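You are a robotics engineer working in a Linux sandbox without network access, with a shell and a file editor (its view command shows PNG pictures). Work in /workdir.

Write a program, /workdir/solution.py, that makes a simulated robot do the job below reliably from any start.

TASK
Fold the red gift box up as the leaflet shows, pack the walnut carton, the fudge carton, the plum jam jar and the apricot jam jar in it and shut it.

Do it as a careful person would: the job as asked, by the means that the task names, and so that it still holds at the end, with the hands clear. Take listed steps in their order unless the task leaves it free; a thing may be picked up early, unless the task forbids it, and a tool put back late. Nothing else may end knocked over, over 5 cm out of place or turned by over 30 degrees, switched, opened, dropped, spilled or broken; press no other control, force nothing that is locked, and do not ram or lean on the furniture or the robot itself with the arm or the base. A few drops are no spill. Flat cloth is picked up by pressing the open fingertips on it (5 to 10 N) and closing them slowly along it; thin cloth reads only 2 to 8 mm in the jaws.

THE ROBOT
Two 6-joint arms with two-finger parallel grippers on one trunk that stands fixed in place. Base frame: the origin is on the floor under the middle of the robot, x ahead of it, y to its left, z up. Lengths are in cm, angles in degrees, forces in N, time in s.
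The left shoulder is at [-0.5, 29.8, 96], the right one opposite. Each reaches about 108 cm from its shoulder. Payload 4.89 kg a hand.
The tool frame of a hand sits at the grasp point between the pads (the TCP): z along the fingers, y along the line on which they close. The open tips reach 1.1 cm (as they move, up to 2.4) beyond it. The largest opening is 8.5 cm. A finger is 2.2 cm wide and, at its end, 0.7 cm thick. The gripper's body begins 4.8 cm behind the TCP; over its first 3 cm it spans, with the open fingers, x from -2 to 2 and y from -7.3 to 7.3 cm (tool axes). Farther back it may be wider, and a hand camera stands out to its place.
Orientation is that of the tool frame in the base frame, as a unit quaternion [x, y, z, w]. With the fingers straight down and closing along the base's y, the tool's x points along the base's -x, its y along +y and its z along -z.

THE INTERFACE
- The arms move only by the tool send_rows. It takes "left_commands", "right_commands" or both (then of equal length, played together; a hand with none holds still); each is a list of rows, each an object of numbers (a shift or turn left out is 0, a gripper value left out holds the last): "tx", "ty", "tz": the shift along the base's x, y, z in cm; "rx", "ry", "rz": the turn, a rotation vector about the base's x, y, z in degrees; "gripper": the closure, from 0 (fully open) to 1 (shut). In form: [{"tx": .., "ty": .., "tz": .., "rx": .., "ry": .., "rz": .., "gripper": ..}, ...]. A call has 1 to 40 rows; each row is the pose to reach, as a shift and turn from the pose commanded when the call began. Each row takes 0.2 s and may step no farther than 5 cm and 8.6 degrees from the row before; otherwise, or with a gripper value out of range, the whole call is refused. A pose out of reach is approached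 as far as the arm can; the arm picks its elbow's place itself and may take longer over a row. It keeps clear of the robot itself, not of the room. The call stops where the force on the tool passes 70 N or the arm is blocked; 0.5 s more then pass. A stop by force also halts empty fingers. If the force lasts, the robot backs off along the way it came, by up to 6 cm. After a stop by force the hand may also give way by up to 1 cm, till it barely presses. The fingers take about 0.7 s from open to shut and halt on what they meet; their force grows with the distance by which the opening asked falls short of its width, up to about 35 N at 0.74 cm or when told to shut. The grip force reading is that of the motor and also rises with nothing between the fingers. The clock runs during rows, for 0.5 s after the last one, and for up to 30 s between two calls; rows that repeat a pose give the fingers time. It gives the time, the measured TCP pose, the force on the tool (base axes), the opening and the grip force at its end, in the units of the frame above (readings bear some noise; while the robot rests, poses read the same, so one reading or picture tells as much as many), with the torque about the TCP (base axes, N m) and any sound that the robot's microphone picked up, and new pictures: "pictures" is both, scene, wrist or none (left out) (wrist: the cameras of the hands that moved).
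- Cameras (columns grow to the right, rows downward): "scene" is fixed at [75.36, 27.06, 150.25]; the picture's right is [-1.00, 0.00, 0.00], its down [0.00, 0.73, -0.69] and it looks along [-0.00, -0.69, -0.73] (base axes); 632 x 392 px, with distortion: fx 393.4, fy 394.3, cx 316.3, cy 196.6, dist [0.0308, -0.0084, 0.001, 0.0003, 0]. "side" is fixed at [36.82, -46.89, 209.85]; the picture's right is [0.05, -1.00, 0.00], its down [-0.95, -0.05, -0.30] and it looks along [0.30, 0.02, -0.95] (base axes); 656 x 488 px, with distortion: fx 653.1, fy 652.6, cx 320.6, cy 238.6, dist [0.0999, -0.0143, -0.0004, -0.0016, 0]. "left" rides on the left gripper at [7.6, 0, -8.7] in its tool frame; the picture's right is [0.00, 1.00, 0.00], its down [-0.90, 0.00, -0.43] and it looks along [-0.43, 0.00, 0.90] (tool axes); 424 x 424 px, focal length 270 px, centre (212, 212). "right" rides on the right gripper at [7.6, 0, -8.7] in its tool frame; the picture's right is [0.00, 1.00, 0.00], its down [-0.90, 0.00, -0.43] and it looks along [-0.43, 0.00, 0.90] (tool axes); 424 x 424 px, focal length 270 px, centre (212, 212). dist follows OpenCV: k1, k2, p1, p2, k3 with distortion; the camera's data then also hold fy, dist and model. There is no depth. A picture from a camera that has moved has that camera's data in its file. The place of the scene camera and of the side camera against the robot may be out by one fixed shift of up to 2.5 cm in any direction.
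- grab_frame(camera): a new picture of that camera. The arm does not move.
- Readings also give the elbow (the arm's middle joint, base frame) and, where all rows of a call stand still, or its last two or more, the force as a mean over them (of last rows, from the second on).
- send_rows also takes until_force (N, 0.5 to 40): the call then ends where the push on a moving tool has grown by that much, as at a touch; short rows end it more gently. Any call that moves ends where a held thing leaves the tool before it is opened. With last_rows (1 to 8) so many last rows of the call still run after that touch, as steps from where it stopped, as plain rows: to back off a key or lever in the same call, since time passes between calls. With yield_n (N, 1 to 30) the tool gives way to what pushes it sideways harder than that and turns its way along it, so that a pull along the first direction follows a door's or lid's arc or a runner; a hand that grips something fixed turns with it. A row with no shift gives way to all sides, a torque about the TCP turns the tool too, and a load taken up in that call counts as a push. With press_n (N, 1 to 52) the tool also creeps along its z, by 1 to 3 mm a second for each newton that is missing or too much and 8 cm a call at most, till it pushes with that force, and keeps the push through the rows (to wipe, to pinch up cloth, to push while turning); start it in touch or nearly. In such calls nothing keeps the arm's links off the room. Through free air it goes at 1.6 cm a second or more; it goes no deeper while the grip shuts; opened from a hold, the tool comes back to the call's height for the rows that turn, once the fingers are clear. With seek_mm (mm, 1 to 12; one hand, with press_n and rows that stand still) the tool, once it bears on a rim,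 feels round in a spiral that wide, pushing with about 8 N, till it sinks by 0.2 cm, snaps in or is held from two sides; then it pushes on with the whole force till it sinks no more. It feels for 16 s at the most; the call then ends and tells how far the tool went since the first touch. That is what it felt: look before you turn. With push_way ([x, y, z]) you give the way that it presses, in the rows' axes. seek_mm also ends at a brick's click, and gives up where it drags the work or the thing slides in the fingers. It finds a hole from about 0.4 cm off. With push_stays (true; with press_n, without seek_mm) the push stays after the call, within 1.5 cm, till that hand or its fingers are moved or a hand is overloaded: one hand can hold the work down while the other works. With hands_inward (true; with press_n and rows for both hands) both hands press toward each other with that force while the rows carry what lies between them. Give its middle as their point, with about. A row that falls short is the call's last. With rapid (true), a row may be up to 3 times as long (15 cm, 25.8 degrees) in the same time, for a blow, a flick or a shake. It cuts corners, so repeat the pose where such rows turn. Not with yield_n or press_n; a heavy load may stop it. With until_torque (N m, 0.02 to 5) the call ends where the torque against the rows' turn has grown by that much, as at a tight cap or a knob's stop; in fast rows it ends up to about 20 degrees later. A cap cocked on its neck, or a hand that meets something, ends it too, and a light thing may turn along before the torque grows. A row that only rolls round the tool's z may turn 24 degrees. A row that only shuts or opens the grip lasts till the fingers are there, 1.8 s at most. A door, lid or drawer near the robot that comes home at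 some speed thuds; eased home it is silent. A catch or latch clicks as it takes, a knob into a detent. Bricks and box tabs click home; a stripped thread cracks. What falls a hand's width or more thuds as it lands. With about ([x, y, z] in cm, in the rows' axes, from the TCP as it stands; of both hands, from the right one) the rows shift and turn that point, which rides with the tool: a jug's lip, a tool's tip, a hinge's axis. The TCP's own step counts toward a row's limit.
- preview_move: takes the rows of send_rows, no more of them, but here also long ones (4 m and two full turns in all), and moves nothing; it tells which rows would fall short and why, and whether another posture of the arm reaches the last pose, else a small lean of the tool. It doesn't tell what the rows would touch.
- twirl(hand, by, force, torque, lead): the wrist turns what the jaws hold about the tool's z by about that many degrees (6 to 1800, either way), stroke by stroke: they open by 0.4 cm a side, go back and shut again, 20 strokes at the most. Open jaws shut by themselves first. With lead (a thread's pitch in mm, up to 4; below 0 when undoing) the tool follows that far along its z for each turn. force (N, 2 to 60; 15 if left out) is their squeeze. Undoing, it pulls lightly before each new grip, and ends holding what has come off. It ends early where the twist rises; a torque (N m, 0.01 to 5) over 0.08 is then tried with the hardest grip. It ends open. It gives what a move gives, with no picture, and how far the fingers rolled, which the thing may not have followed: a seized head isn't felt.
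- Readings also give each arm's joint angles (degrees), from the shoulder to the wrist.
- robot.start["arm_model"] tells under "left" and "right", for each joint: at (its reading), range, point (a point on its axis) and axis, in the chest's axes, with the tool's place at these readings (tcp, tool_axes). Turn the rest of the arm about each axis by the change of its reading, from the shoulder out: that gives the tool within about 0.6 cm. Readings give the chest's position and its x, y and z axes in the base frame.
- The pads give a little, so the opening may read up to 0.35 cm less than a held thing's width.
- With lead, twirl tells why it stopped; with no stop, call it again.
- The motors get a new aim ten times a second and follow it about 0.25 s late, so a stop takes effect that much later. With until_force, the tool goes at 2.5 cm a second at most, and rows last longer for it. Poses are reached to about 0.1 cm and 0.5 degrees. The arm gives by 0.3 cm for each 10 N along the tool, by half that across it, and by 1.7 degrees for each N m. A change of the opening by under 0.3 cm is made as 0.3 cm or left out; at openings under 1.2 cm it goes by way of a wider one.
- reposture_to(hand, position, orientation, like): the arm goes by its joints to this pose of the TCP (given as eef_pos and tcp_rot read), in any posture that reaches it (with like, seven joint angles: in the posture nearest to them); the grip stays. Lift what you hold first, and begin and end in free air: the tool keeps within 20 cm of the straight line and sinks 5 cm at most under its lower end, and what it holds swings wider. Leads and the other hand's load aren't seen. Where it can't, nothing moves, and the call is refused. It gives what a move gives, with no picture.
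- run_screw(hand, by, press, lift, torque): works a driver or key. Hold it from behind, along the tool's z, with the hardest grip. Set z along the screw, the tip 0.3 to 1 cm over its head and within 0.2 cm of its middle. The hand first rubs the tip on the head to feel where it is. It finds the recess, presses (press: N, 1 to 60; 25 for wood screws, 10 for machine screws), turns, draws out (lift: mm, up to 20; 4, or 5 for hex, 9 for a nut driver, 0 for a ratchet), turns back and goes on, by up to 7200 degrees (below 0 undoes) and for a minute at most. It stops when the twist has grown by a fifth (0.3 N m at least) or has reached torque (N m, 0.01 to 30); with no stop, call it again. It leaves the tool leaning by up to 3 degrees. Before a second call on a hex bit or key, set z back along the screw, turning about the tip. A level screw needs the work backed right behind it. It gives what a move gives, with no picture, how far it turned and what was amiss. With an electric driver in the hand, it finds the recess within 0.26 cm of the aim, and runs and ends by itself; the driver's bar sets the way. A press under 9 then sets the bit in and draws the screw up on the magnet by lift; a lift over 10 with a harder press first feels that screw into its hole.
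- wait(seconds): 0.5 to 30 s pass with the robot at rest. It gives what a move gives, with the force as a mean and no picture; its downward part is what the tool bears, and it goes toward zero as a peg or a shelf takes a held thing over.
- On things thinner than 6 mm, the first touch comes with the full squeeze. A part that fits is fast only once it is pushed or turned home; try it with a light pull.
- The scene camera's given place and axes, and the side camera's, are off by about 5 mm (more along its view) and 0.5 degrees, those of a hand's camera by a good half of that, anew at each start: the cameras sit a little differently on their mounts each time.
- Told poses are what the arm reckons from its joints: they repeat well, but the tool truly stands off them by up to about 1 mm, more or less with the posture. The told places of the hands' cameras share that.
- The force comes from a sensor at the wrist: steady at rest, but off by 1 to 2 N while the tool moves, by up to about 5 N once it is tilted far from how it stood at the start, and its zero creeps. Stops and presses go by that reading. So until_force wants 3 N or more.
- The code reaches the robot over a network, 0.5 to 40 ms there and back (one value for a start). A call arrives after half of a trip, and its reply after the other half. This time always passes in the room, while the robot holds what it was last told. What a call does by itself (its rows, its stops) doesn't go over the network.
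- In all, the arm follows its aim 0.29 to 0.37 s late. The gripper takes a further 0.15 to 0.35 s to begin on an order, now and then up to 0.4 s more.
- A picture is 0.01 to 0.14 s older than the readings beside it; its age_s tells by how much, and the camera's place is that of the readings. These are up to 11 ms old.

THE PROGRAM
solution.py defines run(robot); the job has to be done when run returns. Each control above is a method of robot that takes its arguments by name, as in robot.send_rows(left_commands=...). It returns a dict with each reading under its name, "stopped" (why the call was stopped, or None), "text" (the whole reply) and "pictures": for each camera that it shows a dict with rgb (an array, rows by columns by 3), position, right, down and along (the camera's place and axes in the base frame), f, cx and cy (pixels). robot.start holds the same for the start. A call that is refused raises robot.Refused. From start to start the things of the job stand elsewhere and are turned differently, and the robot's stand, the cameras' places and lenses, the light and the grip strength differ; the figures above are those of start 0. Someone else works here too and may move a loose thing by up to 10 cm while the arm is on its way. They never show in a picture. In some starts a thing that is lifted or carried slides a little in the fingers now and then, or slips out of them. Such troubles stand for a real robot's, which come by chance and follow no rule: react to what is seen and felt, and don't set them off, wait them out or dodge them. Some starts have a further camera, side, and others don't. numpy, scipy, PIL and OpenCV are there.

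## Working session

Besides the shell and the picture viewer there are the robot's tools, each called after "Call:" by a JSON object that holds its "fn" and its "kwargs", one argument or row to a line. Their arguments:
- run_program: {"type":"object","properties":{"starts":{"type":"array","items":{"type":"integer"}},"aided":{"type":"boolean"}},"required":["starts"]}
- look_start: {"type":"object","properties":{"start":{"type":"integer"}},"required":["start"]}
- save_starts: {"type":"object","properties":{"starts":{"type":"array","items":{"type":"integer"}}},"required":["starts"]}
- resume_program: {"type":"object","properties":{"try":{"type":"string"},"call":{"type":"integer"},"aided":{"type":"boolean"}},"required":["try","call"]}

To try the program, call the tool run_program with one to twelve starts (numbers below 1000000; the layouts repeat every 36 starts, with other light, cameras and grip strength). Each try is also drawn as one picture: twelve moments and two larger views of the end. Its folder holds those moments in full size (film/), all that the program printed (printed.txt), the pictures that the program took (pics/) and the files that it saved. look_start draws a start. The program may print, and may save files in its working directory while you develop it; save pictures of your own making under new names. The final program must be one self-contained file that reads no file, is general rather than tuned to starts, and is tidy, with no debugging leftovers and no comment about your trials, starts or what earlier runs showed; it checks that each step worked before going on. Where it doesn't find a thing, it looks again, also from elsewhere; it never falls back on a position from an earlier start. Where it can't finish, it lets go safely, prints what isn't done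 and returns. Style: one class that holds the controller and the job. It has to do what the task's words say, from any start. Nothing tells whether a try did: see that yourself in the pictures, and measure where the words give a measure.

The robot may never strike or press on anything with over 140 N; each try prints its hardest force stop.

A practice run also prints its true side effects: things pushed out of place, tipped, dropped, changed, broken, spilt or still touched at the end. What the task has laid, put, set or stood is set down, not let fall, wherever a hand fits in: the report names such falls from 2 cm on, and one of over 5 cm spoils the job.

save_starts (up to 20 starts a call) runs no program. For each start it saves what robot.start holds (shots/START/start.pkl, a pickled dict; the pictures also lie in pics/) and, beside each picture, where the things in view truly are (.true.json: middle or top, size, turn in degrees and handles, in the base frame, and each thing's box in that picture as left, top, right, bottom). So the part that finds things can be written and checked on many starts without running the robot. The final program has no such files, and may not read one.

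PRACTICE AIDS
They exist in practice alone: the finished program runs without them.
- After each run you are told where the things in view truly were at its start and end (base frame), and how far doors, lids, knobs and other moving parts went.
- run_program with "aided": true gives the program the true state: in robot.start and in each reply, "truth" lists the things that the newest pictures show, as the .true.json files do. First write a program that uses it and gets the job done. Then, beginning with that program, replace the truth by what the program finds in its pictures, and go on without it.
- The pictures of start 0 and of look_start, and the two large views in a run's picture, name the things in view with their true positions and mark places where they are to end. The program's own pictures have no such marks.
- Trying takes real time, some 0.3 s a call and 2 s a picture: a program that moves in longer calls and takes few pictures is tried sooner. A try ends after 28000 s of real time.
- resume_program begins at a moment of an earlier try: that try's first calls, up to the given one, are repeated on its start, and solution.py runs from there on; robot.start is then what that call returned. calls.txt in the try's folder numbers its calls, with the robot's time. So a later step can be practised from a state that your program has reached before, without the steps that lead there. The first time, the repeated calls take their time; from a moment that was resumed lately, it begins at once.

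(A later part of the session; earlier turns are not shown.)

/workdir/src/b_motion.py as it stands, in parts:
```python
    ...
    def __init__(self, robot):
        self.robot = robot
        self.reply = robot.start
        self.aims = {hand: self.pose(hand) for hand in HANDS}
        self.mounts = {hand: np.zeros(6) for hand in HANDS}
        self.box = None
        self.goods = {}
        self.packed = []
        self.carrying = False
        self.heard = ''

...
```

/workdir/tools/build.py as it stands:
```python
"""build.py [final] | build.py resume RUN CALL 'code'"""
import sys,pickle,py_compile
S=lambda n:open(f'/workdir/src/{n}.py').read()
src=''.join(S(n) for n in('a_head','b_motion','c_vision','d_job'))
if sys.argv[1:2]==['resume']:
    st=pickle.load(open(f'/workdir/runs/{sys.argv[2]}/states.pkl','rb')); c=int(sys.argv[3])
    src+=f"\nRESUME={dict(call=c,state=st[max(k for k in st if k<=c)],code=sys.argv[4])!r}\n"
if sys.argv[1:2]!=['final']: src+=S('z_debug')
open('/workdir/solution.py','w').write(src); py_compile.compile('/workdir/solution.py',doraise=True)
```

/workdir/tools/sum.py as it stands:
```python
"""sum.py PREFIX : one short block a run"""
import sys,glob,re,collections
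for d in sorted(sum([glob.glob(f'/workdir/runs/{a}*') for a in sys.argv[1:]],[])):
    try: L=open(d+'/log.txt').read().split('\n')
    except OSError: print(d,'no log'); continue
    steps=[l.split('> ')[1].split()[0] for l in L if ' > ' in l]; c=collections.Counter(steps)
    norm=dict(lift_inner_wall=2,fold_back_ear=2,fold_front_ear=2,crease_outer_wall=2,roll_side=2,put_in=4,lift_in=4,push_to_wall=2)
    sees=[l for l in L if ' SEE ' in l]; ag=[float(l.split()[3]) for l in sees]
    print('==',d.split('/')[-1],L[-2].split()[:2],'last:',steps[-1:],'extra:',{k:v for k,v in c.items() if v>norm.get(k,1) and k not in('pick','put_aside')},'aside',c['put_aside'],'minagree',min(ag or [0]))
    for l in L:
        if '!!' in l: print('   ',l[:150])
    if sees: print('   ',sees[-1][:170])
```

Call:
{"fn": "run_program", "kwargs": {
  "starts": [5,19,27,44,52,85],
  "aided": true
}}

```text
start 5: the program crashed; ended at 21 s after 14 calls; force stops 0; side effects: none; picture: runs/049_start5/film.png
truly, at the start (base frame, cm): red gift box middle [78.5, -32.7, 74.1], turned -84.0 degrees; walnut carton middle [93.6, -10.3, 75.1], turned -119.0 degrees; red gift box inside top [78.9, -32.7, 74.3], turned -84.0 degrees; fudge carton middle [91.9, -55.1, 75.1], turned -90.0 degrees; plum jam jar middle [67.6, -5.0, 76.0], turned -73.0 degrees; apricot jam jar middle [76.8, -60.6, 76.0], turned -111.0 degrees; jar lid middle [72.5, 12.0, 75.3], turned 0.0 degrees; red gift box left inner wall middle [76.3, -12.5, 74.1], turned to 0.0 degrees (shut 90.0, open 0.0); red gift box left front ear middle [67.9, -21.5, 74.1], turned to -0.0 degrees (shut 90.0, open 0.0); red gift box left wall top middle [76.7, -16.0, 74.1], turned to 0.0 degrees (shut 90.0,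 open 0.0); airlock cap middle [83.5, 8.5, 74.8], turned 0.0 degrees; red gift box right front ear middle [70.6, -45.9, 74.1], turned to -0.0 degrees (shut 90.0, open 0.0); airlock float middle [83.5, 15.5, 75.7], turned 0.0 degrees; red gift box front wall middle [69.1, -33.7, 74.1], turned to 0.0 degrees (shut 90.0, open 0.0); red gift box left outer wall middle [77.1, -19.6, 74.1], turned to 0.0 degrees (shut 90.0, open 0.0); sauerkraut jar middle [77.5, 27.0, 80.2], turned -90.0 degrees
truly, at the end (base frame, cm): red gift box middle [78.5, -32.7, 74.1], turned -84.0 degrees; walnut carton middle [93.6, -10.3, 75.1], turned -119.0 degrees; red gift box inside top [78.9, -32.7, 74.3], turned -84.0 degrees; fudge carton middle [91.9, -55.1, 75.1], turned -90.0 degrees; plum jam jar middle [67.6, -5.0, 76.0], turned -73.0 degrees; apricot jam jar middle [76.8, -60.6, 76.0], turned -111.0 degrees; red gift box front wall middle [69.1, -33.7, 74.1], turned to 0.0 degrees (shut 90.0, open 0.0); sauerkraut jar middle [77.5, 27.0, 80.2], turned -90.0 degrees; red gift box left outer wall middle [77.1, -19.6, 74.1], turned to 0.0 degrees (shut 90.0, open 0.0); red gift box back wall middle [87.9, -31.7, 74.1], turned to -0.0 degrees (shut 90.0, open 0.0); red gift box left front ear middle [67.9, -21.5, 74.1], turned to -0.0 degrees (shut 90.0, open 0.0); red gift box right outer wall middle [79.9, -45.8, 74.1], turned to 0.0 degrees (shut 90.0, open 0.0); red gift box right front ear middle [70.6, -45.9, 74.1], turned to -0.0 degrees (shut 90.0, open 0.0); jar lid middle [72.5, 12.0, 75.3], turned 0.0 degrees; red gift box left wall top middle [76.7, -16.0, 74.1], turned to 0.0 degrees (shut 90.0, open 0.0); red gift box left back ear middle [86.5, -19.6, 74.1], turned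 to 0.0 degrees (shut 90.0, open 0.0)
truly, parts that move: red gift box left inner wall turns from 90 (shut) to 0 (open) degrees: 0 at the start, 0 to 0 on the way, 0 at the end; red gift box left front ear turns from 90 (shut) to 0 (open) degrees: -0 at the start, -0 to -0 on the way, -0 at the end; red gift box left wall top turns from 90 (shut) to 0 (open) degrees: 0 at the start, 0 to 0 on the way, 0 at the end; red gift box right front ear turns from 90 (shut) to 0 (open) degrees: -0 at the start, -0 to -0 on the way, -0 at the end; red gift box front wall turns from 90 (shut) to 0 (open) degrees: 0 at the start, 0 to 0 on the way, 0 at the end; red gift box left outer wall turns from 90 (shut) to 0 (open) degrees: 0 at the start, 0 to 0 on the way, 0 at the end; red gift box right inner wall turns from 90 (shut) to 0 (open) degrees: 0 at the start, 0 to 0 on the way, 0 at the end; red gift box right wall top turns from 90 (shut) to 0 (open) degrees: 0 at the start, 0 to 0 on the way, 0 at the end
Traceback (most recent call last):
  File "solution.py", line 1217, in run
    g.run()
    ~~~~~^^
  File "solution.py", line 1132, in run
    step()
    ~~~~^^
  File "solution.py", line 1197, in f
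    *[f"{_AB(n)}={self.box[n]:.0f}" + (f"/{T[_AB(n)]:.0f}" if _AB(n) in T else '') for n in FLAPS if n not in self.locked and (abs(self.box[n]) > 3 or abs(T.get(_AB(n), 0)) > 3)])
                                                                                                              ^^^^^^^^^^^
AttributeError: 'GiftBoxPacker' object has no attribute 'locked'. Did you mean: 'packed'?

start 19: the program crashed; ended at 21 s after 14 calls; force stops 0; side effects: none; picture: runs/049_start19/film.png
truly, at the start (base frame, cm): red gift box middle [72.6, -30.6, 74.1], turned -108.0 degrees; walnut carton middle [103.0, -18.1, 75.1], turned -109.0 degrees; red gift box inside top [73.0, -30.7, 74.3], turned -108.0 degrees; fudge carton middle [91.6, -55.6, 75.1], turned -88.0 degrees; plum jam jar middle [70.0, 0.6, 76.0], turned -116.0 degrees; apricot jam jar middle [80.8, -60.4, 76.0], turned -129.0 degrees; red gift box left front ear middle [67.5, -16.1, 74.1], turned to -0.0 degrees (shut 90.0, open 0.0); jar lid middle [72.5, 12.0, 75.3], turned 0.0 degrees; red gift box left inner wall middle [78.9, -11.2, 74.1], turned to 0.0 degrees (shut 90.0, open 0.0); red gift box left wall top middle [77.8, -14.6, 74.1], turned to 0.0 degrees (shut 90.0, open 0.0); red gift box right front ear middle [60.0, -39.4, 74.1], turned to -0.0 degrees (shut 90.0, open 0.0); red gift box left outer wall middle [76.6, -18.1, 74.1], turned to 0.0 degrees (shut 90.0, open 0.0); red gift box front wall middle [63.6, -27.7, 74.1], turned to 0.0 degrees (shut 90.0, open 0.0); red gift box right inner wall middle [66.3, -50.0, 74.1], turned to 0.0 degrees (shut 90.0, open 0.0); red gift box right wall top middle [67.4, -46.6, 74.1], turned to 0.0 degrees (shut 90.0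, open 0.0); airlock cap middle [83.5, 8.5, 74.8], turned 0.0 degrees
truly, at the end (base frame, cm): red gift box middle [72.6, -30.6, 74.1], turned -108.0 degrees; walnut carton middle [103.0, -18.1, 75.1], turned -109.0 degrees; red gift box inside top [73.0, -30.7, 74.3], turned -108.0 degrees; fudge carton middle [91.6, -55.6, 75.1], turned -88.0 degrees; plum jam jar middle [70.0, 0.6, 76.0], turned -116.0 degrees; apricot jam jar middle [80.8, -60.4, 76.0], turned -129.0 degrees; red gift box back wall middle [81.6, -33.5, 74.1], turned to -0.0 degrees (shut 90.0, open 0.0); red gift box front wall middle [63.6, -27.7, 74.1], turned to 0.0 degrees (shut 90.0, open 0.0); red gift box right outer wall middle [68.6, -43.1, 74.1], turned to 0.0 degrees (shut 90.0, open 0.0); red gift box right back ear middle [77.7, -45.1, 74.1], turned to 0.0 degrees (shut 90.0, open 0.0); red gift box left outer wall middle [76.6, -18.1, 74.1], turned to 0.0 degrees (shut 90.0, open 0.0); red gift box left back ear middle [85.2, -21.8, 74.1], turned to 0.0 degrees (shut 90.0, open 0.0); jar lid middle [72.5, 12.0, 75.3], turned 0.0 degrees; red gift box lid middle [90.4, -36.4, 74.1], turned to -0.0 degrees (shut 90.0, open 0.0); red gift box right wall top middle [67.4, -46.6, 74.1], turned to 0.0 degrees (shut 90.0, open 0.0); red gift box right front ear middle [60.0, -39.4, 74.1], turned to -0.0 degrees (shut 90.0, open 0.0)
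truly, parts that move: red gift box left front ear turns from 90 (shut) to 0 (open) degrees: -0 at the start, -0 to -0 on the way, -0 at the end; red gift box left inner wall turns from 90 (shut) to 0 (open) degrees: 0 at the start, 0 to 0 on the way, 0 at the end; red gift box left wall top turns from 90 (shut) to 0 (open) degrees: 0 at the start, 0 to 0 on the way, 0 at the end; red gift box right front ear turns from 90 (shut) to 0 (open) degrees: -0 at the start, -0 to -0 on the way, -0 at the end; red gift box left outer wall turns from 90 (shut) to 0 (open) degrees: 0 at the start, 0 to 0 on the way, 0 at the end; red gift box front wall turns from 90 (shut) to 0 (open) degrees: 0 at the start, 0 to 0 on the way, 0 at the end; red gift box right inner wall turns from 90 (shut) to 0 (open) degrees: 0 at the start, 0 to 0 on the way, 0 at the end; red gift box right wall top turns from 90 (shut) to 0 (open) degrees: 0 at the start, 0 to 0 on the way, 0 at the end
Traceback (most recent call last):
  File "solution.py", line 1217, in run
    g.run()
    ~~~~~^^
  File "solution.py", line 1132, in run
    step()
    ~~~~^^
  File "solution.py", line 1197, in f
    *[f"{_AB(n)}={self.box[n]:.0f}" + (f"/{T[_AB(n)]:.0f}" if _AB(n) in T else '') for n in FLAPS if n not in self.locked and (abs(self.box[n]) > 3 or abs(T.get(_AB(n), 0)) > 3)])
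                                                                                                              ^^^^^^^^^^^
AttributeError: 'GiftBoxPacker' object has no attribute 'locked'. Did you mean: 'packed'?

start 27: the program crashed; ended at 23 s after 14 calls; force stops 0; side effects: none; picture: runs/049_start27/film.png
truly, at the start (base frame, cm): red gift box middle [73.6, -31.2, 74.1], turned -70.0 degrees; walnut carton middle [91.4, -7.9, 75.1], turned -100.0 degrees; red gift box inside top [74.0, -31.1, 74.3], turned -70.0 degrees; fudge carton middle [88.5, -59.0, 75.1], turned -111.0 degrees; plum jam jar middle [76.5, -1.2, 76.0], turned -120.0 degrees; apricot jam jar middle [76.9, -65.4, 76.0], turned -119.0 degrees; stoneware weight middle [70.5, 41.0, 75.4], turned 0.0 degrees; red gift box right front ear middle [69.1, -45.9, 74.1], turned to -0.0 degrees (shut 90.0, open 0.0); airlock body middle [81.5, 41.0, 77.7], turned 0.0 degrees; red gift box front wall middle [64.8, -34.4, 74.1], turned to 0.0 degrees (shut 90.0, open 0.0); airlock holder middle [81.5, 41.0, 75.0], turned 0.0 degrees; red gift box right wall top middle [79.4, -47.0, 74.1], turned to 0.0 degrees (shut 90.0, open 0.0); red gift box right inner wall middle [80.6, -50.3, 74.1], turned to 0.0 degrees (shut 90.0, open 0.0); red gift box right outer wall middle [78.1, -43.6, 74.1], turned to 0.0 degrees (shut 90.0, open 0.0); sauerkraut jar middle [77.5, 27.0, 80.2], turned -90.0 degrees; red gift box left front ear middle [60.7, -22.8, 74.1], turned to -0.0 degrees (shut 90.0, open 0.0)
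truly, at the end (base frame, cm): red gift box middle [73.6, -31.2, 74.1], turned -70.0 degrees; walnut carton middle [91.4, -7.9, 75.1], turned -100.0 degrees; red gift box inside top [74.0, -31.1, 74.3], turned -70.0 degrees; fudge carton middle [88.5, -59.0, 75.1], turned -111.0 degrees; plum jam jar middle [76.5, -1.2, 76.0], turned -120.0 degrees; apricot jam jar middle [76.9, -65.4, 76.0], turned -119.0 degrees; sauerkraut jar middle [77.5, 27.0, 80.2], turned -90.0 degrees; red gift box back wall middle [82.6, -28.0, 74.1], turned to -0.0 degrees (shut 90.0, open 0.0); red gift box front wall middle [64.8, -34.4, 74.1], turned to 0.0 degrees (shut 90.0, open 0.0); red gift box right outer wall middle [78.1, -43.6, 74.1], turned to 0.0 degrees (shut 90.0, open 0.0); red gift box right back ear middle [86.6, -39.5, 74.1], turned to 0.0 degrees (shut 90.0, open 0.0); red gift box left outer wall middle [69.2, -18.8, 74.1], turned to 0.0 degrees (shut 90.0, open 0.0); red gift box right front ear middle [69.1, -45.9, 74.1], turned to -0.0 degrees (shut 90.0, open 0.0); jar lid middle [72.5, 12.0, 75.3], turned 0.0 degrees; red gift box right wall top middle [79.4, -47.0, 74.1], turned to 0.0 degrees (shut 90.0, open 0.0); red gift box left back ear middle [78.2, -16.5, 74.1], turned to 0.0 degrees (shut 90.0, open 0.0)
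truly, parts that move: red gift box right front ear turns from 90 (shut) to 0 (open) degrees: -0 at the start, -0 to -0 on the way, -0 at the end; red gift box front wall turns from 90 (shut) to 0 (open) degrees: 0 at the start, 0 to 0 on the way, 0 at the end; red gift box right wall top turns from 90 (shut) to 0 (open) degrees: 0 at the start, 0 to 0 on the way, 0 at the end; red gift box right inner wall turns from 90 (shut) to 0 (open) degrees: 0 at the start, 0 to 0 on the way, 0 at the end; red gift box right outer wall turns from 90 (shut) to 0 (open) degrees: 0 at the start, 0 to 0 on the way, 0 at the end; red gift box left front ear turns from 90 (shut) to 0 (open) degrees: -0 at the start, -0 to -0 on the way, -0 at the end; red gift box left wall top turns from 90 (shut) to 0 (open) degrees: 0 at the start, 0 to 0 on the way, 0 at the end; red gift box left inner wall turns from 90 (shut) to 0 (open) degrees: 0 at the start, 0 to 0 on the way, 0 at the end
Traceback (most recent call last):
  File "solution.py", line 1217, in run
    g.run()
    ~~~~~^^
  File "solution.py", line 1132, in run
    step()
    ~~~~^^
  File "solution.py", line 1197, in f
    *[f"{_AB(n)}={self.box[n]:.0f}" + (f"/{T[_AB(n)]:.0f}" if _AB(n) in T else '') for n in FLAPS if n not in self.locked and (abs(self.box[n]) > 3 or abs(T.get(_AB(n), 0)) > 3)])
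                                                                                                              ^^^^^^^^^^^
AttributeError: 'GiftBoxPacker' object has no attribute 'locked'. Did you mean: 'packed'?

start 44: the program crashed; ended at 20 s after 14 calls; force stops 0; side effects: none; picture: runs/049_start44/film.png
truly, at the start (base frame, cm): red gift box middle [73.9, -27.1, 74.1], turned -86.0 degrees; walnut carton middle [95.7, -5.0, 75.1], turned -100.0 degrees; red gift box inside top [74.3, -27.1, 74.3], turned -86.0 degrees; fudge carton middle [90.4, -54.8, 75.1], turned -83.0 degrees; plum jam jar middle [87.0, 1.2, 76.0], turned -74.0 degrees; apricot jam jar middle [84.7, -65.2, 76.0], turned -66.0 degrees; red gift box right front ear middle [65.4, -39.9, 74.1], turned to -0.0 degrees (shut 90.0, open 0.0); red gift box front wall middle [64.5, -27.7, 74.1], turned to 0.0 degrees (shut 90.0, open 0.0); red gift box right wall top middle [75.0, -43.8, 74.1], turned to 0.0 degrees (shut 90.0, open 0.0); red gift box right outer wall middle [74.8, -40.2, 74.1], turned to 0.0 degrees (shut 90.0, open 0.0); red gift box right inner wall middle [75.2, -47.4, 74.1], turned to 0.0 degrees (shut 90.0, open 0.0); jar lid middle [72.5, 12.0, 75.3], turned 0.0 degrees; red gift box left inner wall middle [72.6, -6.8, 74.1], turned to 0.0 degrees (shut 90.0, open 0.0); red gift box left front ear middle [63.8, -15.5, 74.1], turned to -0.0 degrees (shut 90.0, open 0.0); red gift box left wall top middle [72.8, -10.3, 74.1], turned to 0.0 degrees (shut 90.0, open 0.0); red gift box right back ear middle [84.0, -38.7, 74.1], turned to 0.0 degrees (shut 90.0, open 0.0)
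truly, at the end (base frame, cm): red gift box middle [73.9, -27.1, 74.1], turned -86.0 degrees; walnut carton middle [95.7, -5.0, 75.1], turned -100.0 degrees; red gift box inside top [74.3, -27.1, 74.3], turned -86.0 degrees; fudge carton middle [90.4, -54.8, 75.1], turned -83.0 degrees; plum jam jar middle [87.0, 1.2, 76.0], turned -74.0 degrees; apricot jam jar middle [84.7, -65.2, 76.0], turned -66.0 degrees; sauerkraut jar middle [77.5, 27.0, 80.2], turned -90.0 degrees; red gift box right outer wall middle [74.8, -40.2, 74.1], turned to 0.0 degrees (shut 90.0, open 0.0); red gift box back wall middle [83.4, -26.5, 74.1], turned to -0.0 degrees (shut 90.0, open 0.0); red gift box right back ear middle [84.0, -38.7, 74.1], turned to 0.0 degrees (shut 90.0, open 0.0); red gift box front wall middle [64.5, -27.7, 74.1], turned to 0.0 degrees (shut 90.0, open 0.0); red gift box right wall top middle [75.0, -43.8, 74.1], turned to 0.0 degrees (shut 90.0, open 0.0); red gift box right front ear middle [65.4, -39.9, 74.1], turned to -0.0 degrees (shut 90.0, open 0.0); jar lid middle [72.5, 12.0, 75.3], turned 0.0 degrees; red gift box right inner wall middle [75.2, -47.4, 74.1], turned to 0.0 degrees (shut 90.0, open 0.0); red gift box left outer wall middle [73.1, -14.0, 74.1], turned to 0.0 degrees (shut 90.0, open 0.0)
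truly, parts that move: red gift box right front ear turns from 90 (shut) to 0 (open) degrees: -0 at the start, -0 to -0 on the way, -0 at the end; red gift box front wall turns from 90 (shut) to 0 (open) degrees: 0 at the start, 0 to 0 on the way, 0 at the end; red gift box right wall top turns from 90 (shut) to 0 (open) degrees: 0 at the start, 0 to 0 on the way, 0 at the end; red gift box right outer wall turns from 90 (shut) to 0 (open) degrees: 0 at the start, 0 to 0 on the way, 0 at the end; red gift box right inner wall turns from 90 (shut) to 0 (open) degrees: 0 at the start, 0 to 0 on the way, 0 at the end; red gift box left inner wall turns from 90 (shut) to 0 (open) degrees: 0 at the start, 0 to 0 on the way, 0 at the end; red gift box left front ear turns from 90 (shut) to 0 (open) degrees: -0 at the start, -0 to -0 on the way, -0 at the end; red gift box left wall top turns from 90 (shut) to 0 (open) degrees: 0 at the start, 0 to 0 on the way, 0 at the end
Traceback (most recent call last):
  File "solution.py", line 1217, in run
    g.run()
    ~~~~~^^
  File "solution.py", line 1132, in run
    step()
    ~~~~^^
  File "solution.py", line 1197, in f
    *[f"{_AB(n)}={self.box[n]:.0f}" + (f"/{T[_AB(n)]:.0f}" if _AB(n) in T else '') for n in FLAPS if n not in self.locked and (abs(self.box[n]) > 3 or abs(T.get(_AB(n), 0)) > 3)])
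                                                                                                              ^^^^^^^^^^^
AttributeError: 'GiftBoxPacker' object has no attribute 'locked'. Did you mean: 'packed'?

start 52: the program crashed; ended at 20 s after 14 calls; force stops 0; side effects: none; picture: runs/049_start52/film.png
truly, at the start (base frame, cm): red gift box middle [76.3, -33.9, 74.1], turned -88.0 degrees; walnut carton middle [93.4, -8.6, 75.1], turned -94.0 degrees; red gift box inside top [76.7, -33.9, 74.3], turned -88.0 degrees; fudge carton middle [89.9, -54.8, 75.1], turned -100.0 degrees; plum jam jar middle [70.6, -0.3, 76.0], turned -78.0 degrees; apricot jam jar middle [85.2, -61.9, 76.0], turned -90.0 degrees; jar lid middle [72.5, 12.0, 75.3], turned 0.0 degrees; red gift box right front ear middle [67.4, -46.5, 74.1], turned to -0.0 degrees (shut 90.0, open 0.0); red gift box left inner wall middle [75.5, -13.5, 74.1], turned to 0.0 degrees (shut 90.0, open 0.0); airlock cap middle [83.5, 8.5, 74.8], turned 0.0 degrees; airlock float middle [83.5, 15.5, 75.7], turned 0.0 degrees; red gift box right inner wall middle [77.1, -54.2, 74.1], turned to 0.0 degrees (shut 90.0, open 0.0); red gift box right wall top middle [76.9, -50.7, 74.1], turned to 0.0 degrees (shut 90.0, open 0.0); red gift box left wall top middle [75.7, -17.1, 74.1], turned to 0.0 degrees (shut 90.0, open 0.0); red gift box right outer wall middle [76.8, -47.0, 74.1], turned to 0.0 degrees (shut 90.0, open 0.0); sauerkraut jar middle [77.5, 27.0, 80.2], turned -90.0 degrees
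truly, at the end (base frame, cm): red gift box middle [76.3, -33.9, 74.1], turned -88.0 degrees; walnut carton middle [93.4, -8.6, 75.1], turned -94.0 degrees; red gift box inside top [76.7, -33.9, 74.3], turned -88.0 degrees; fudge carton middle [89.9, -54.8, 75.1], turned -100.0 degrees; plum jam jar middle [70.6, -0.3, 76.0], turned -78.0 degrees; apricot jam jar middle [85.2, -61.9, 76.0], turned -90.0 degrees; red gift box front wall middle [66.9, -34.2, 74.1], turned to 0.0 degrees (shut 90.0, open 0.0); red gift box back wall middle [85.8, -33.5, 74.1], turned to -0.0 degrees (shut 90.0, open 0.0); red gift box left outer wall middle [75.8, -20.7, 74.1], turned to 0.0 degrees (shut 90.0, open 0.0); red gift box left front ear middle [66.5, -22.0, 74.1], turned to -0.0 degrees (shut 90.0, open 0.0); red gift box left back ear middle [85.2, -21.3, 74.1], turned to 0.0 degrees (shut 90.0, open 0.0); red gift box left wall top middle [75.7, -17.1, 74.1], turned to 0.0 degrees (shut 90.0, open 0.0); red gift box right outer wall middle [76.8, -47.0, 74.1], turned to 0.0 degrees (shut 90.0, open 0.0); jar lid middle [72.5, 12.0, 75.3], turned 0.0 degrees; red gift box right front ear middle [67.4, -46.5, 74.1], turned to -0.0 degrees (shut 90.0, open 0.0); red gift box right back ear middle [86.1, -45.8, 74.1], turned to 0.0 degrees (shut 90.0, open 0.0)
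truly, parts that move: red gift box right front ear turns from 90 (shut) to 0 (open) degrees: -0 at the start, -0 to -0 on the way, -0 at the end; red gift box left inner wall turns from 90 (shut) to 0 (open) degrees: 0 at the start, 0 to 0 on the way, 0 at the end; red gift box right inner wall turns from 90 (shut) to 0 (open) degrees: 0 at the start, 0 to 0 on the way, 0 at the end; red gift box right wall top turns from 90 (shut) to 0 (open) degrees: 0 at the start, 0 to 0 on the way, 0 at the end; red gift box left wall top turns from 90 (shut) to 0 (open) degrees: 0 at the start, 0 to 0 on the way, 0 at the end; red gift box right outer wall turns from 90 (shut) to 0 (open) degrees: 0 at the start, 0 to 0 on the way, 0 at the end; red gift box left front ear turns from 90 (shut) to 0 (open) degrees: -0 at the start, -0 to -0 on the way, -0 at the end; red gift box left outer wall turns from 90 (shut) to 0 (open) degrees: 0 at the start, 0 to 0 on the way, 0 at the end
Traceback (most recent call last):
  File "solution.py", line 1217, in run
    g.run()
    ~~~~~^^
  File "solution.py", line 1132, in run
    step()
    ~~~~^^
  File "solution.py", line 1197, in f
    *[f"{_AB(n)}={self.box[n]:.0f}" + (f"/{T[_AB(n)]:.0f}" if _AB(n) in T else '') for n in FLAPS if n not in self.locked and (abs(self.box[n]) > 3 or abs(T.get(_AB(n), 0)) > 3)])
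                                                                                                              ^^^^^^^^^^^
AttributeError: 'GiftBoxPacker' object has no attribute 'locked'. Did you mean: 'packed'?

start 85: the program crashed; ended at 21 s after 14 calls; force stops 0; side effects: none; picture: runs/049_start85/film.png
truly, at the start (base frame, cm): red gift box middle [77.2, -33.4, 74.1], turned -81.0 degrees; walnut carton middle [87.8, -9.3, 75.1], turned -62.0 degrees; red gift box inside top [77.6, -33.3, 74.3], turned -81.0 degrees; fudge carton middle [91.8, -51.3, 75.1], turned -84.0 degrees; plum jam jar middle [84.2, 0.7, 76.0], turned -67.0 degrees; apricot jam jar middle [65.9, -61.3, 76.0], turned -62.0 degrees; red gift box right front ear middle [69.8, -46.9, 74.1], turned to -0.0 degrees (shut 90.0, open 0.0); jar lid middle [72.5, 12.0, 75.3], turned 0.0 degrees; red gift box left inner wall middle [74.1, -13.2, 74.1], turned to 0.0 degrees (shut 90.0, open 0.0); red gift box left front ear middle [66.1, -22.7, 74.1], turned to -0.0 degrees (shut 90.0, open 0.0); red gift box front wall middle [67.9, -34.8, 74.1], turned to 0.0 degrees (shut 90.0, open 0.0); red gift box right inner wall middle [80.3, -53.5, 74.1], turned to 0.0 degrees (shut 90.0, open 0.0); red gift box left wall top middle [74.7, -16.8, 74.1], turned to 0.0 degrees (shut 90.0, open 0.0); red gift box right wall top middle [79.7, -50.0, 74.1], turned to 0.0 degrees (shut 90.0, open 0.0); red gift box right outer wall middle [79.2, -46.4, 74.1], turned to 0.0 degrees (shut 90.0, open 0.0); red gift box left outer wall middle [75.2, -20.4, 74.1], turned to 0.0 degrees (shut 90.0, open 0.0)
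truly, at the end (base frame, cm): red gift box middle [77.2, -33.4, 74.1], turned -81.0 degrees; walnut carton middle [87.8, -9.3, 75.1], turned -62.0 degrees; red gift box inside top [77.6, -33.3, 74.3], turned -81.0 degrees; fudge carton middle [91.8, -51.3, 75.1], turned -84.0 degrees; plum jam jar middle [84.2, 0.7, 76.0], turned -67.0 degrees; apricot jam jar middle [65.9, -61.3, 76.0], turned -62.0 degrees; sauerkraut jar middle [77.5, 27.0, 80.2], turned -90.0 degrees; red gift box front wall middle [67.9, -34.8, 74.1], turned to 0.0 degrees (shut 90.0, open 0.0); red gift box back wall middle [86.6, -31.9, 74.1], turned to -0.0 degrees (shut 90.0, open 0.0); red gift box left outer wall middle [75.2, -20.4, 74.1], turned to 0.0 degrees (shut 90.0, open 0.0); red gift box left front ear middle [66.1, -22.7, 74.1], turned to -0.0 degrees (shut 90.0, open 0.0); red gift box right outer wall middle [79.2, -46.4, 74.1], turned to 0.0 degrees (shut 90.0, open 0.0); jar lid middle [72.5, 12.0, 75.3], turned 0.0 degrees; red gift box left wall top middle [74.7, -16.8, 74.1], turned to 0.0 degrees (shut 90.0, open 0.0); red gift box left back ear middle [84.6, -19.9, 74.1], turned to 0.0 degrees (shut 90.0, open 0.0); red gift box right front ear middle [69.8, -46.9, 74.1], turned to -0.0 degrees (shut 90.0, open 0.0)
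truly, parts that move: red gift box right front ear turns from 90 (shut) to 0 (open) degrees: -0 at the start, -0 to -0 on the way, -0 at the end; red gift box left inner wall turns from 90 (shut) to 0 (open) degrees: 0 at the start, 0 to 0 on the way, 0 at the end; red gift box left front ear turns from 90 (shut) to 0 (open) degrees: -0 at the start, -0 to -0 on the way, -0 at the end; red gift box front wall turns from 90 (shut) to 0 (open) degrees: 0 at the start, 0 to 0 on the way, 0 at the end; red gift box right inner wall turns from 90 (shut) to 0 (open) degrees: 0 at the start, 0 to 0 on the way, 0 at the end; red gift box left wall top turns from 90 (shut) to 0 (open) degrees: 0 at the start, 0 to 0 on the way, 0 at the end; red gift box right wall top turns from 90 (shut) to 0 (open) degrees: 0 at the start, 0 to 0 on the way, 0 at the end; red gift box right outer wall turns from 90 (shut) to 0 (open) degrees: 0 at the start, 0 to 0 on the way, 0 at the end
Traceback (most recent call last):
  File "solution.py", line 1217, in run
    g.run()
    ~~~~~^^
  File "solution.py", line 1132, in run
    step()
    ~~~~^^
  File "solution.py", line 1197, in f
    *[f"{_AB(n)}={self.box[n]:.0f}" + (f"/{T[_AB(n)]:.0f}" if _AB(n) in T else '') for n in FLAPS if n not in self.locked and (abs(self.box[n]) > 3 or abs(T.get(_AB(n), 0)) > 3)])
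                                                                                                              ^^^^^^^^^^^
AttributeError: 'GiftBoxPacker' object has no attribute 'locked'. Did you mean: 'packed'?
```

```bash
cd /workdir; python3 tools/sum.py 049
```

```text
== 049_start19 ['#14', '20s'] last: ['survey'] extra: {} aside 0 minagree 0
== 049_start27 ['#14', '23s'] last: ['survey'] extra: {} aside 0 minagree 0
== 049_start44 ['#14', '20s'] last: ['survey'] extra: {} aside 0 minagree 0
== 049_start5 ['#14', '21s'] last: ['survey'] extra: {} aside 0 minagree 0
== 049_start52 ['#14', '20s'] last: ['survey'] extra: {} aside 0 minagree 0
== 049_start85 ['#14', '21s'] last: ['survey'] extra: {} aside 0 minagree 0
```

```bash
cd /workdir; python3 - <<'EOF'
p='src/b_motion.py'; s=open(p).read()
s=s.replace("""        self.goods = {}
        self.packed = []
""","""        self.locked = {}
        self.goods = {}
""")
open(p,'w').write(s)
p='tools/build.py'; s=open(p).read()
s=s.replace("if sys.argv[1:2]==['resume']:","""import re,ast,builtins,symtable
init=src[src.index('def __init__'):]; init=init[:init.index('\\n\\n')]
known=set(re.findall(r'    def (\\w+)',src))|set(re.findall(r'self\\.(\\w+) =',init)); used=set(re.findall(r'self\\.(\\w+)',src))
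if used-known: sys.exit(f'UNKNOWN ATTR {used-known}')
if known-used-{'run','__init__'}: print('unused:',{k for k in known-used-{'run','__init__'} if len(re.findall(r'\\b'+k+r'\\b',src))<2})
def walk(t):
    yield from (x.get_name() for x in t.get_symbols() if x.is_global() and x.is_referenced())
    for c in t.get_children(): yield from walk(c)
top=symtable.symtable(src,'s','exec'); g={x.get_name() for x in top.get_symbols() if x.is_assigned() or x.is_imported() or x.is_namespace()}
ref=set(walk(top))
if ref-g-set(dir(builtins)): sys.exit(f'UNKNOWN NAME {ref-g-set(dir(builtins))}')
if g-ref-{'run'}: print('unused globals:',g-ref-{'run'})
if sys.argv[1:2]==['resume']:""",1)
open(p,'w').write(s)
EOF
python3 tools/build.py
```

```text
unused: set()
```

Call:
{"fn": "run_program", "kwargs": {
  "starts": [5,19,27,44],
  "aided": true
}}

```text
start 5: the program ran to its end; ended at 734 s after 391 calls; force stops 0; side effects: kraut lid was pushed out of place; picture: runs/050_start5/film.png
truly, at the start (base frame, cm): red gift box middle [78.5, -32.7, 74.1], turned -84.0 degrees; walnut carton middle [93.6, -10.3, 75.1], turned -119.0 degrees; red gift box inside top [78.9, -32.7, 74.3], turned -84.0 degrees; fudge carton middle [91.9, -55.1, 75.1], turned -90.0 degrees; plum jam jar middle [67.6, -5.0, 76.0], turned -73.0 degrees; apricot jam jar middle [76.8, -60.6, 76.0], turned -111.0 degrees; jar lid middle [72.5, 12.0, 75.3], turned 0.0 degrees; red gift box left inner wall middle [76.3, -12.5, 74.1], turned to 0.0 degrees (shut 90.0, open 0.0); red gift box left front ear middle [67.9, -21.5, 74.1], turned to -0.0 degrees (shut 90.0, open 0.0); red gift box left wall top middle [76.7, -16.0, 74.1], turned to 0.0 degrees (shut 90.0, open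 0.0); airlock cap middle [83.5, 8.5, 74.8], turned 0.0 degrees; red gift box right front ear middle [70.6, -45.9, 74.1], turned to -0.0 degrees (shut 90.0, open 0.0); airlock float middle [83.5, 15.5, 75.7], turned 0.0 degrees; red gift box front wall middle [69.1, -33.7, 74.1], turned to 0.0 degrees (shut 90.0, open 0.0); red gift box left outer wall middle [77.1, -19.6, 74.1], turned to 0.0 degrees (shut 90.0, open 0.0); sauerkraut jar middle [77.5, 27.0, 80.2], turned -90.0 degrees
truly, at the end (base frame, cm): red gift box middle [68.5, -23.3, 74.1], turned -92.0 degrees; walnut carton middle [64.7, -69.1, 75.1], turned -90.0 degrees; red gift box inside top [68.9, -23.4, 74.3], turned -92.0 degrees; fudge carton middle [91.9, -55.1, 75.1], turned -90.0 degrees; plum jam jar middle [74.1, -77.9, 76.0], turned -101.0 degrees; apricot jam jar middle [65.2, -78.0, 76.0], turned -111.0 degrees; red gift box right lid wing middle [74.9, -34.7, 86.8], turned to -1.2 degrees (shut 90.0, open 0.0); red gift box right wall top middle [68.1, -32.9, 80.7], turned to 93.0 degrees (shut 90.0, open 0.0); sauerkraut jar middle [77.5, 27.0, 80.2], turned -90.0 degrees; red gift box right front ear middle [64.7, -32.7, 77.3], turned to 89.5 degrees (shut 90.0, open 0.0); red gift box right outer wall middle [68.1, -33.2, 77.5], turned to 89.6 degrees (shut 90.0, open 0.0); red gift box right inner wall middle [68.2, -32.5, 77.5], turned to 86.4 degrees (shut 90.0, open 0.0); red gift box tuck flap middle [75.7, -23.6, 95.6], turned to -0.1 degrees (shut 90.0, open 0.0); red gift box right back ear middle [71.6, -33.0, 77.4], turned to 89.5 degrees (shut 90.0, open 0.0); jar lid middle [72.2, 6.2, 75.3], turned -1.0 degrees; red gift box lid middle [75.2, -23.6, 86.7], turned to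 -1.1 degrees (shut 90.0, open 0.0)
truly, parts that move: red gift box left inner wall turns from 90 (shut) to 0 (open) degrees: 0 at the start, -0.1 to 108.5 on the way, 108 at the end; red gift box left front ear turns from 90 (shut) to 0 (open) degrees: -0 at the start, -0 to 104 on the way, 89.9 at the end; red gift box left wall top turns from 90 (shut) to 0 (open) degrees: 0 at the start, -4.5 to 99.3 on the way, 69.4 at the end; red gift box right front ear turns from 90 (shut) to 0 (open) degrees: -0 at the start, -0 to 102.9 on the way, 89.5 at the end; red gift box front wall turns from 90 (shut) to 0 (open) degrees: 0 at the start, 0 to 104.5 on the way, 89.7 at the end; red gift box left outer wall turns from 90 (shut) to 0 (open) degrees: 0 at the start, -0.1 to 98.3 on the way, 90.3 at the end; red gift box right inner wall turns from 90 (shut) to 0 (open) degrees: 0 at the start, 0 to 109.8 on the way, 86.4 at the end; red gift box right wall top turns from 90 (shut) to 0 (open) degrees: 0 at the start, 0 to 99.4 on the way, 93 at the end
#381 !! roll_side left the tabs of the left wall did not click
Stopped: the tabs of the left wall did not click. Not done: folding the box up, packing, shutting the box.

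start 19: the program ran to its end; ended at 169 s after 110 calls; force stops 0; side effects: none; picture: runs/050_start19/film.png
truly, at the start (base frame, cm): red gift box middle [72.6, -30.6, 74.1], turned -108.0 degrees; walnut carton middle [103.0, -18.1, 75.1], turned -109.0 degrees; red gift box inside top [73.0, -30.7, 74.3], turned -108.0 degrees; fudge carton middle [91.6, -55.6, 75.1], turned -88.0 degrees; plum jam jar middle [70.0, 0.6, 76.0], turned -116.0 degrees; apricot jam jar middle [80.8, -60.4, 76.0], turned -129.0 degrees; red gift box left front ear middle [67.5, -16.1, 74.1], turned to -0.0 degrees (shut 90.0, open 0.0); jar lid middle [72.5, 12.0, 75.3], turned 0.0 degrees; red gift box left inner wall middle [78.9, -11.2, 74.1], turned to 0.0 degrees (shut 90.0, open 0.0); red gift box left wall top middle [77.8, -14.6, 74.1], turned to 0.0 degrees (shut 90.0, open 0.0); red gift box right front ear middle [60.0, -39.4, 74.1], turned to -0.0 degrees (shut 90.0, open 0.0); red gift box left outer wall middle [76.6, -18.1, 74.1], turned to 0.0 degrees (shut 90.0, open 0.0); red gift box front wall middle [63.6, -27.7, 74.1], turned to 0.0 degrees (shut 90.0, open 0.0); red gift box right inner wall middle [66.3, -50.0, 74.1], turned to 0.0 degrees (shut 90.0, open 0.0); red gift box right wall top middle [67.4, -46.6, 74.1], turned to 0.0 degrees (shut 90.0, open 0.0); airlock cap middle [83.5, 8.5, 74.8], turned 0.0 degrees
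truly, at the end (base frame, cm): red gift box middle [72.6, -26.1, 74.1], turned -110.0 degrees; walnut carton middle [65.1, -69.0, 75.1], turned -90.0 degrees; red gift box inside top [73.0, -26.3, 74.3], turned -110.0 degrees; fudge carton middle [91.6, -55.6, 75.1], turned -88.0 degrees; plum jam jar middle [74.3, -78.1, 76.0], turned -147.0 degrees; apricot jam jar middle [65.4, -78.0, 76.0], turned -126.0 degrees; red gift box right inner wall middle [65.7, -45.3, 74.2], turned to -0.0 degrees (shut 90.0, open 0.0); red gift box right wall top middle [66.9, -41.9, 74.2], turned to -0.0 degrees (shut 90.0, open 0.0); red gift box right outer wall middle [68.1, -38.5, 74.2], turned to 0.0 degrees (shut 90.0, open 0.0); jar lid middle [72.5, 12.0, 75.3], turned 0.0 degrees; red gift box right front ear middle [59.7, -34.5, 74.2], turned to 0.0 degrees (shut 90.0, open 0.0); red gift box right back ear middle [77.2, -40.8, 74.2], turned to 0.0 degrees (shut 90.0, open 0.0); airlock float middle [83.5, 15.5, 75.7], turned 0.0 degrees; red gift box right lid wing middle [86.5, -43.0, 74.2], turned to 0.0 degrees (shut 90.0, open 0.0); airlock cap middle [83.5, 8.5, 74.8], turned 0.0 degrees; red gift box front wall middle [63.7, -23.0, 74.2], turned to 0.1 degrees (shut 90.0, open 0.0)
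truly, parts that move: red gift box left front ear turns from 90 (shut) to 0 (open) degrees: -0 at the start, -0 to -0 on the way, 0 at the end; red gift box left inner wall turns from 90 (shut) to 0 (open) degrees: 0 at the start, 0 to 0 on the way, 0 at the end; red gift box left wall top turns from 90 (shut) to 0 (open) degrees: 0 at the start, 0 to 0 on the way, 0 at the end; red gift box right front ear turns from 90 (shut) to 0 (open) degrees: -0 at the start, -0 to -0 on the way, 0 at the end; red gift box left outer wall turns from 90 (shut) to 0 (open) degrees: 0 at the start, 0 to 0 on the way, 0 at the end; red gift box front wall turns from 90 (shut) to 0 (open) degrees: 0 at the start, 0 to 0.1 on the way, 0.1 at the end; red gift box right inner wall turns from 90 (shut) to 0 (open) degrees: 0 at the start, 0 to 0 on the way, -0 at the end; red gift box right wall top turns from 90 (shut) to 0 (open) degrees: 0 at the start, 0 to 0 on the way, -0 at the end
#64 !! lift_front_wall a pose was out of reach
#75 !! lift_front_wall a pose was out of reach
#85 !! lift_front_wall a pose was out of reach
#95 !! lift_front_wall a pose was out of reach
#104 !! crease_blank could not crease the front wall: a pose was out of reach
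Stopped: could not crease the front wall: a pose was out of reach. Not done: creasing the box, folding the box up, packing, shutting the box.

start 27: the program ran to its end; ended at 630 s after 338 calls; force stops 0; side effects: none; picture: runs/050_start27/film.png
truly, at the start (base frame, cm): red gift box middle [73.6, -31.2, 74.1], turned -70.0 degrees; walnut carton middle [91.4, -7.9, 75.1], turned -100.0 degrees; red gift box inside top [74.0, -31.1, 74.3], turned -70.0 degrees; fudge carton middle [88.5, -59.0, 75.1], turned -111.0 degrees; plum jam jar middle [76.5, -1.2, 76.0], turned -120.0 degrees; apricot jam jar middle [76.9, -65.4, 76.0], turned -119.0 degrees; stoneware weight middle [70.5, 41.0, 75.4], turned 0.0 degrees; red gift box right front ear middle [69.1, -45.9, 74.1], turned to -0.0 degrees (shut 90.0, open 0.0); airlock body middle [81.5, 41.0, 77.7], turned 0.0 degrees; red gift box front wall middle [64.8, -34.4, 74.1], turned to 0.0 degrees (shut 90.0, open 0.0); airlock holder middle [81.5, 41.0, 75.0], turned 0.0 degrees; red gift box right wall top middle [79.4, -47.0, 74.1], turned to 0.0 degrees (shut 90.0, open 0.0); red gift box right inner wall middle [80.6, -50.3, 74.1], turned to 0.0 degrees (shut 90.0, open 0.0); red gift box right outer wall middle [78.1, -43.6, 74.1], turned to 0.0 degrees (shut 90.0, open 0.0); sauerkraut jar middle [77.5, 27.0, 80.2], turned -90.0 degrees; red gift box left front ear middle [60.7, -22.8, 74.1], turned to -0.0 degrees (shut 90.0, open 0.0)
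truly, at the end (base frame, cm): red gift box middle [68.2, -42.4, 78.3], turned -64.0 degrees; walnut carton middle [64.9, -69.0, 75.1], turned -90.0 degrees; red gift box inside top [68.6, -42.2, 78.1], turned -64.0 degrees; fudge carton middle [88.5, -59.0, 75.1], turned -111.0 degrees; plum jam jar middle [74.2, -78.0, 76.0], turned -148.0 degrees; apricot jam jar middle [65.3, -78.0, 76.0], turned -119.0 degrees; red gift box front wall middle [64.8, -44.0, 85.6], turned to 60.8 degrees (shut 90.0, open 0.0); red gift box right front ear middle [71.6, -52.5, 85.0], turned to 65.5 degrees (shut 90.0, open 0.0); red gift box right inner wall middle [77.8, -50.5, 83.9], turned to 63.2 degrees (shut 90.0, open 0.0); red gift box left front ear middle [62.4, -33.4, 85.0], turned to 66.5 degrees (shut 90.0, open 0.0); red gift box right wall top middle [77.6, -53.5, 82.3], turned to 31.9 degrees (shut 90.0, open 0.0); red gift box right outer wall middle [75.0, -52.4, 80.2], turned to 50.2 degrees (shut 90.0, open 0.0); sauerkraut jar middle [77.5, 27.0, 80.2], turned -90.0 degrees; red gift box left outer wall middle [64.6, -30.9, 80.2], turned to 51.5 degrees (shut 90.0, open 0.0); red gift box left wall top middle [65.3, -28.0, 82.3], turned to -0.3 degrees (shut 90.0, open 0.0); red gift box right back ear middle [79.8, -48.7, 76.6], turned to 63.0 degrees (shut 90.0, open 0.0)
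truly, parts that move: red gift box right front ear turns from 90 (shut) to 0 (open) degrees: -0 at the start, -0 to 102.9 on the way, 65.5 at the end; red gift box front wall turns from 90 (shut) to 0 (open) degrees: 0 at the start, 0 to 104.4 on the way, 60.8 at the end; red gift box right wall top turns from 90 (shut) to 0 (open) degrees: 0 at the start, -0.1 to 71.9 on the way, 31.9 at the end; red gift box right inner wall turns from 90 (shut) to 0 (open) degrees: 0 at the start, -0.1 to 122.5 on the way, 63.2 at the end; red gift box right outer wall turns from 90 (shut) to 0 (open) degrees: 0 at the start, 0 to 96.8 on the way, 50.2 at the end; red gift box left front ear turns from 90 (shut) to 0 (open) degrees: -0 at the start, -0 to 105.4 on the way, 66.5 at the end; red gift box left wall top turns from 90 (shut) to 0 (open) degrees: 0 at the start, -0.3 to 8.8 on the way, -0.3 at the end; red gift box left inner wall turns from 90 (shut) to 0 (open) degrees: 0 at the start, -0.1 to 38.4 on the way, 15.5 at the end
#326 !! roll_side right the tabs of the right wall did not click
Stopped: the tabs of the right wall did not click. Not done: folding the box up, packing, shutting the box.

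start 44: the program ran to its end; ended at 651 s after 356 calls; force stops 0; side effects: none; picture: runs/050_start44/film.png
truly, at the start (base frame, cm): red gift box middle [73.9, -27.1, 74.1], turned -86.0 degrees; walnut carton middle [95.7, -5.0, 75.1], turned -100.0 degrees; red gift box inside top [74.3, -27.1, 74.3], turned -86.0 degrees; fudge carton middle [90.4, -54.8, 75.1], turned -83.0 degrees; plum jam jar middle [87.0, 1.2, 76.0], turned -74.0 degrees; apricot jam jar middle [84.7, -65.2, 76.0], turned -66.0 degrees; red gift box right front ear middle [65.4, -39.9, 74.1], turned to -0.0 degrees (shut 90.0, open 0.0); red gift box front wall middle [64.5, -27.7, 74.1], turned to 0.0 degrees (shut 90.0, open 0.0); red gift box right wall top middle [75.0, -43.8, 74.1], turned to 0.0 degrees (shut 90.0, open 0.0); red gift box right outer wall middle [74.8, -40.2, 74.1], turned to 0.0 degrees (shut 90.0, open 0.0); red gift box right inner wall middle [75.2, -47.4, 74.1], turned to 0.0 degrees (shut 90.0, open 0.0); jar lid middle [72.5, 12.0, 75.3], turned 0.0 degrees; red gift box left inner wall middle [72.6, -6.8, 74.1], turned to 0.0 degrees (shut 90.0, open 0.0); red gift box left front ear middle [63.8, -15.5, 74.1], turned to -0.0 degrees (shut 90.0, open 0.0); red gift box left wall top middle [72.8, -10.3, 74.1], turned to 0.0 degrees (shut 90.0, open 0.0); red gift box right back ear middle [84.0, -38.7, 74.1], turned to 0.0 degrees (shut 90.0, open 0.0)
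truly, at the end (base frame, cm): red gift box middle [68.4, -23.5, 74.1], turned -94.0 degrees; walnut carton middle [64.9, -69.0, 75.1], turned -90.0 degrees; red gift box inside top [68.8, -23.5, 74.3], turned -94.0 degrees; fudge carton middle [90.4, -54.8, 75.1], turned -83.0 degrees; plum jam jar middle [65.2, -77.9, 76.0], turned -100.0 degrees; apricot jam jar middle [84.7, -65.2, 76.0], turned -66.0 degrees; sauerkraut jar middle [77.5, 27.0, 80.2], turned -90.0 degrees; red gift box right front ear middle [62.5, -32.9, 78.3], turned to 84.6 degrees (shut 90.0, open 0.0); red gift box right wall top middle [67.4, -39.8, 74.6], turned to 108.5 degrees (shut 90.0, open 0.0); red gift box right inner wall middle [67.6, -36.4, 75.1], turned to 66.0 degrees (shut 90.0, open 0.0); jar lid middle [72.5, 12.0, 75.3], turned 0.0 degrees; red gift box right outer wall middle [67.6, -36.6, 74.2], turned to 0.6 degrees (shut 90.0, open 0.0); red gift box right back ear middle [74.3, -33.7, 78.3], turned to 82.7 degrees (shut 90.0, open 0.0); red gift box right lid wing middle [83.3, -35.6, 82.6], turned to -1.1 degrees (shut 90.0, open 0.0); red gift box left inner wall middle [69.5, -5.8, 81.2], turned to 3.3 degrees (shut 90.0, open 0.0); airlock float middle [83.5, 15.5, 75.7], turned 0.0 degrees
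truly, parts that move: red gift box right front ear turns from 90 (shut) to 0 (open) degrees: -0 at the start, -0 to 103.7 on the way, 84.6 at the end; red gift box front wall turns from 90 (shut) to 0 (open) degrees: 0 at the start, 0 to 104.4 on the way, 59.9 at the end; red gift box right wall top turns from 90 (shut) to 0 (open) degrees: 0 at the start, -0.1 to 128.8 on the way, 108.5 at the end; red gift box right outer wall turns from 90 (shut) to 0 (open) degrees: 0 at the start, -0.1 to 97.5 on the way, 0.6 at the end; red gift box right inner wall turns from 90 (shut) to 0 (open) degrees: 0 at the start, 0 to 70.9 on the way, 66 at the end; red gift box left inner wall turns from 90 (shut) to 0 (open) degrees: 0 at the start, 0 to 39.3 on the way, 3.3 at the end; red gift box left front ear turns from 90 (shut) to 0 (open) degrees: -0 at the start, -0 to 108.8 on the way, 67.1 at the end; red gift box left wall top turns from 90 (shut) to 0 (open) degrees: 0 at the start, -0.2 to 9.2 on the way, 1.2 at the end
#346 !! roll_side right the tabs of the right wall did not click
Stopped: the tabs of the right wall did not click. Not done: folding the box up, packing, shutting the box.
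```

```bash
cd /workdir; python3 tools/sum.py 050
```

```text
== 050_start19 ['#110', '169s'] last: ['let_go'] extra: {'lift_front_wall': 4, 'let_go': 5} aside 3 minagree 0.86
    #64 108s !! lift_front_wall a pose was out of reach
    #75 123s !! lift_front_wall a pose was out of reach
    #85 136s !! lift_front_wall a pose was out of reach
    #95 150s !! lift_front_wall a pose was out of reach
    #104 160s !! crease_blank could not crease the front wall: a pose was out of reach
    #104 160s SEE 0.93 [ 72.52 -26.16 -19.91] ([72.6, -26.1], -20.0)
== 050_start27 ['#338', '630s'] last: ['let_go'] extra: {} aside 3 minagree 0.9
    #326 608s !! roll_side the tabs of the right wall did not click
    #307 559s SEE 0.94 [ 68.57 -23.33  -0.12] ([68.7, -23.3], 0.0) fw=55/53 bw=40 lfe=65/64 lbe=64/62 low=53/53 liw=17/16 rfe=64/62 rbe=65/63 row=51/52 riw=19/16
== 050_start44 ['#356', '651s'] last: ['let_go'] extra: {'crease_back_wall': 3} aside 2 minagree 0.81
    #346 630s !! roll_side the tabs of the right wall did not click
    #329 586s SEE 0.96 [ 68.36 -23.45  -2.13] ([68.3, -23.4], -2.0) fw=52/50 bw=41 lfe=67/67 lbe=67/65 low=54/53 lr=-5/1 liw=11/4 rfe=64/62 rbe=64/61 row=52/52 rr=4/1 riw=17/
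== 050_start5 ['#391', '734s'] last: ['let_go'] extra: {'slide_blank': 2, 'crease_back_wall': 3} aside 3 minagree 0.88
    #381 717s !! roll_side the tabs of the left wall did not click
    #367 686s SEE 0.91 [ 68.77 -23.54  -1.18] ([68.6, -23.3], -2.0) fw=90/90 bw=90/89 lfe=85 lbe=86 low=43 lr=3 liw=14 rfe=90/90 rbe=90/90 row=91/90 rr=90/94 riw=90/86
```

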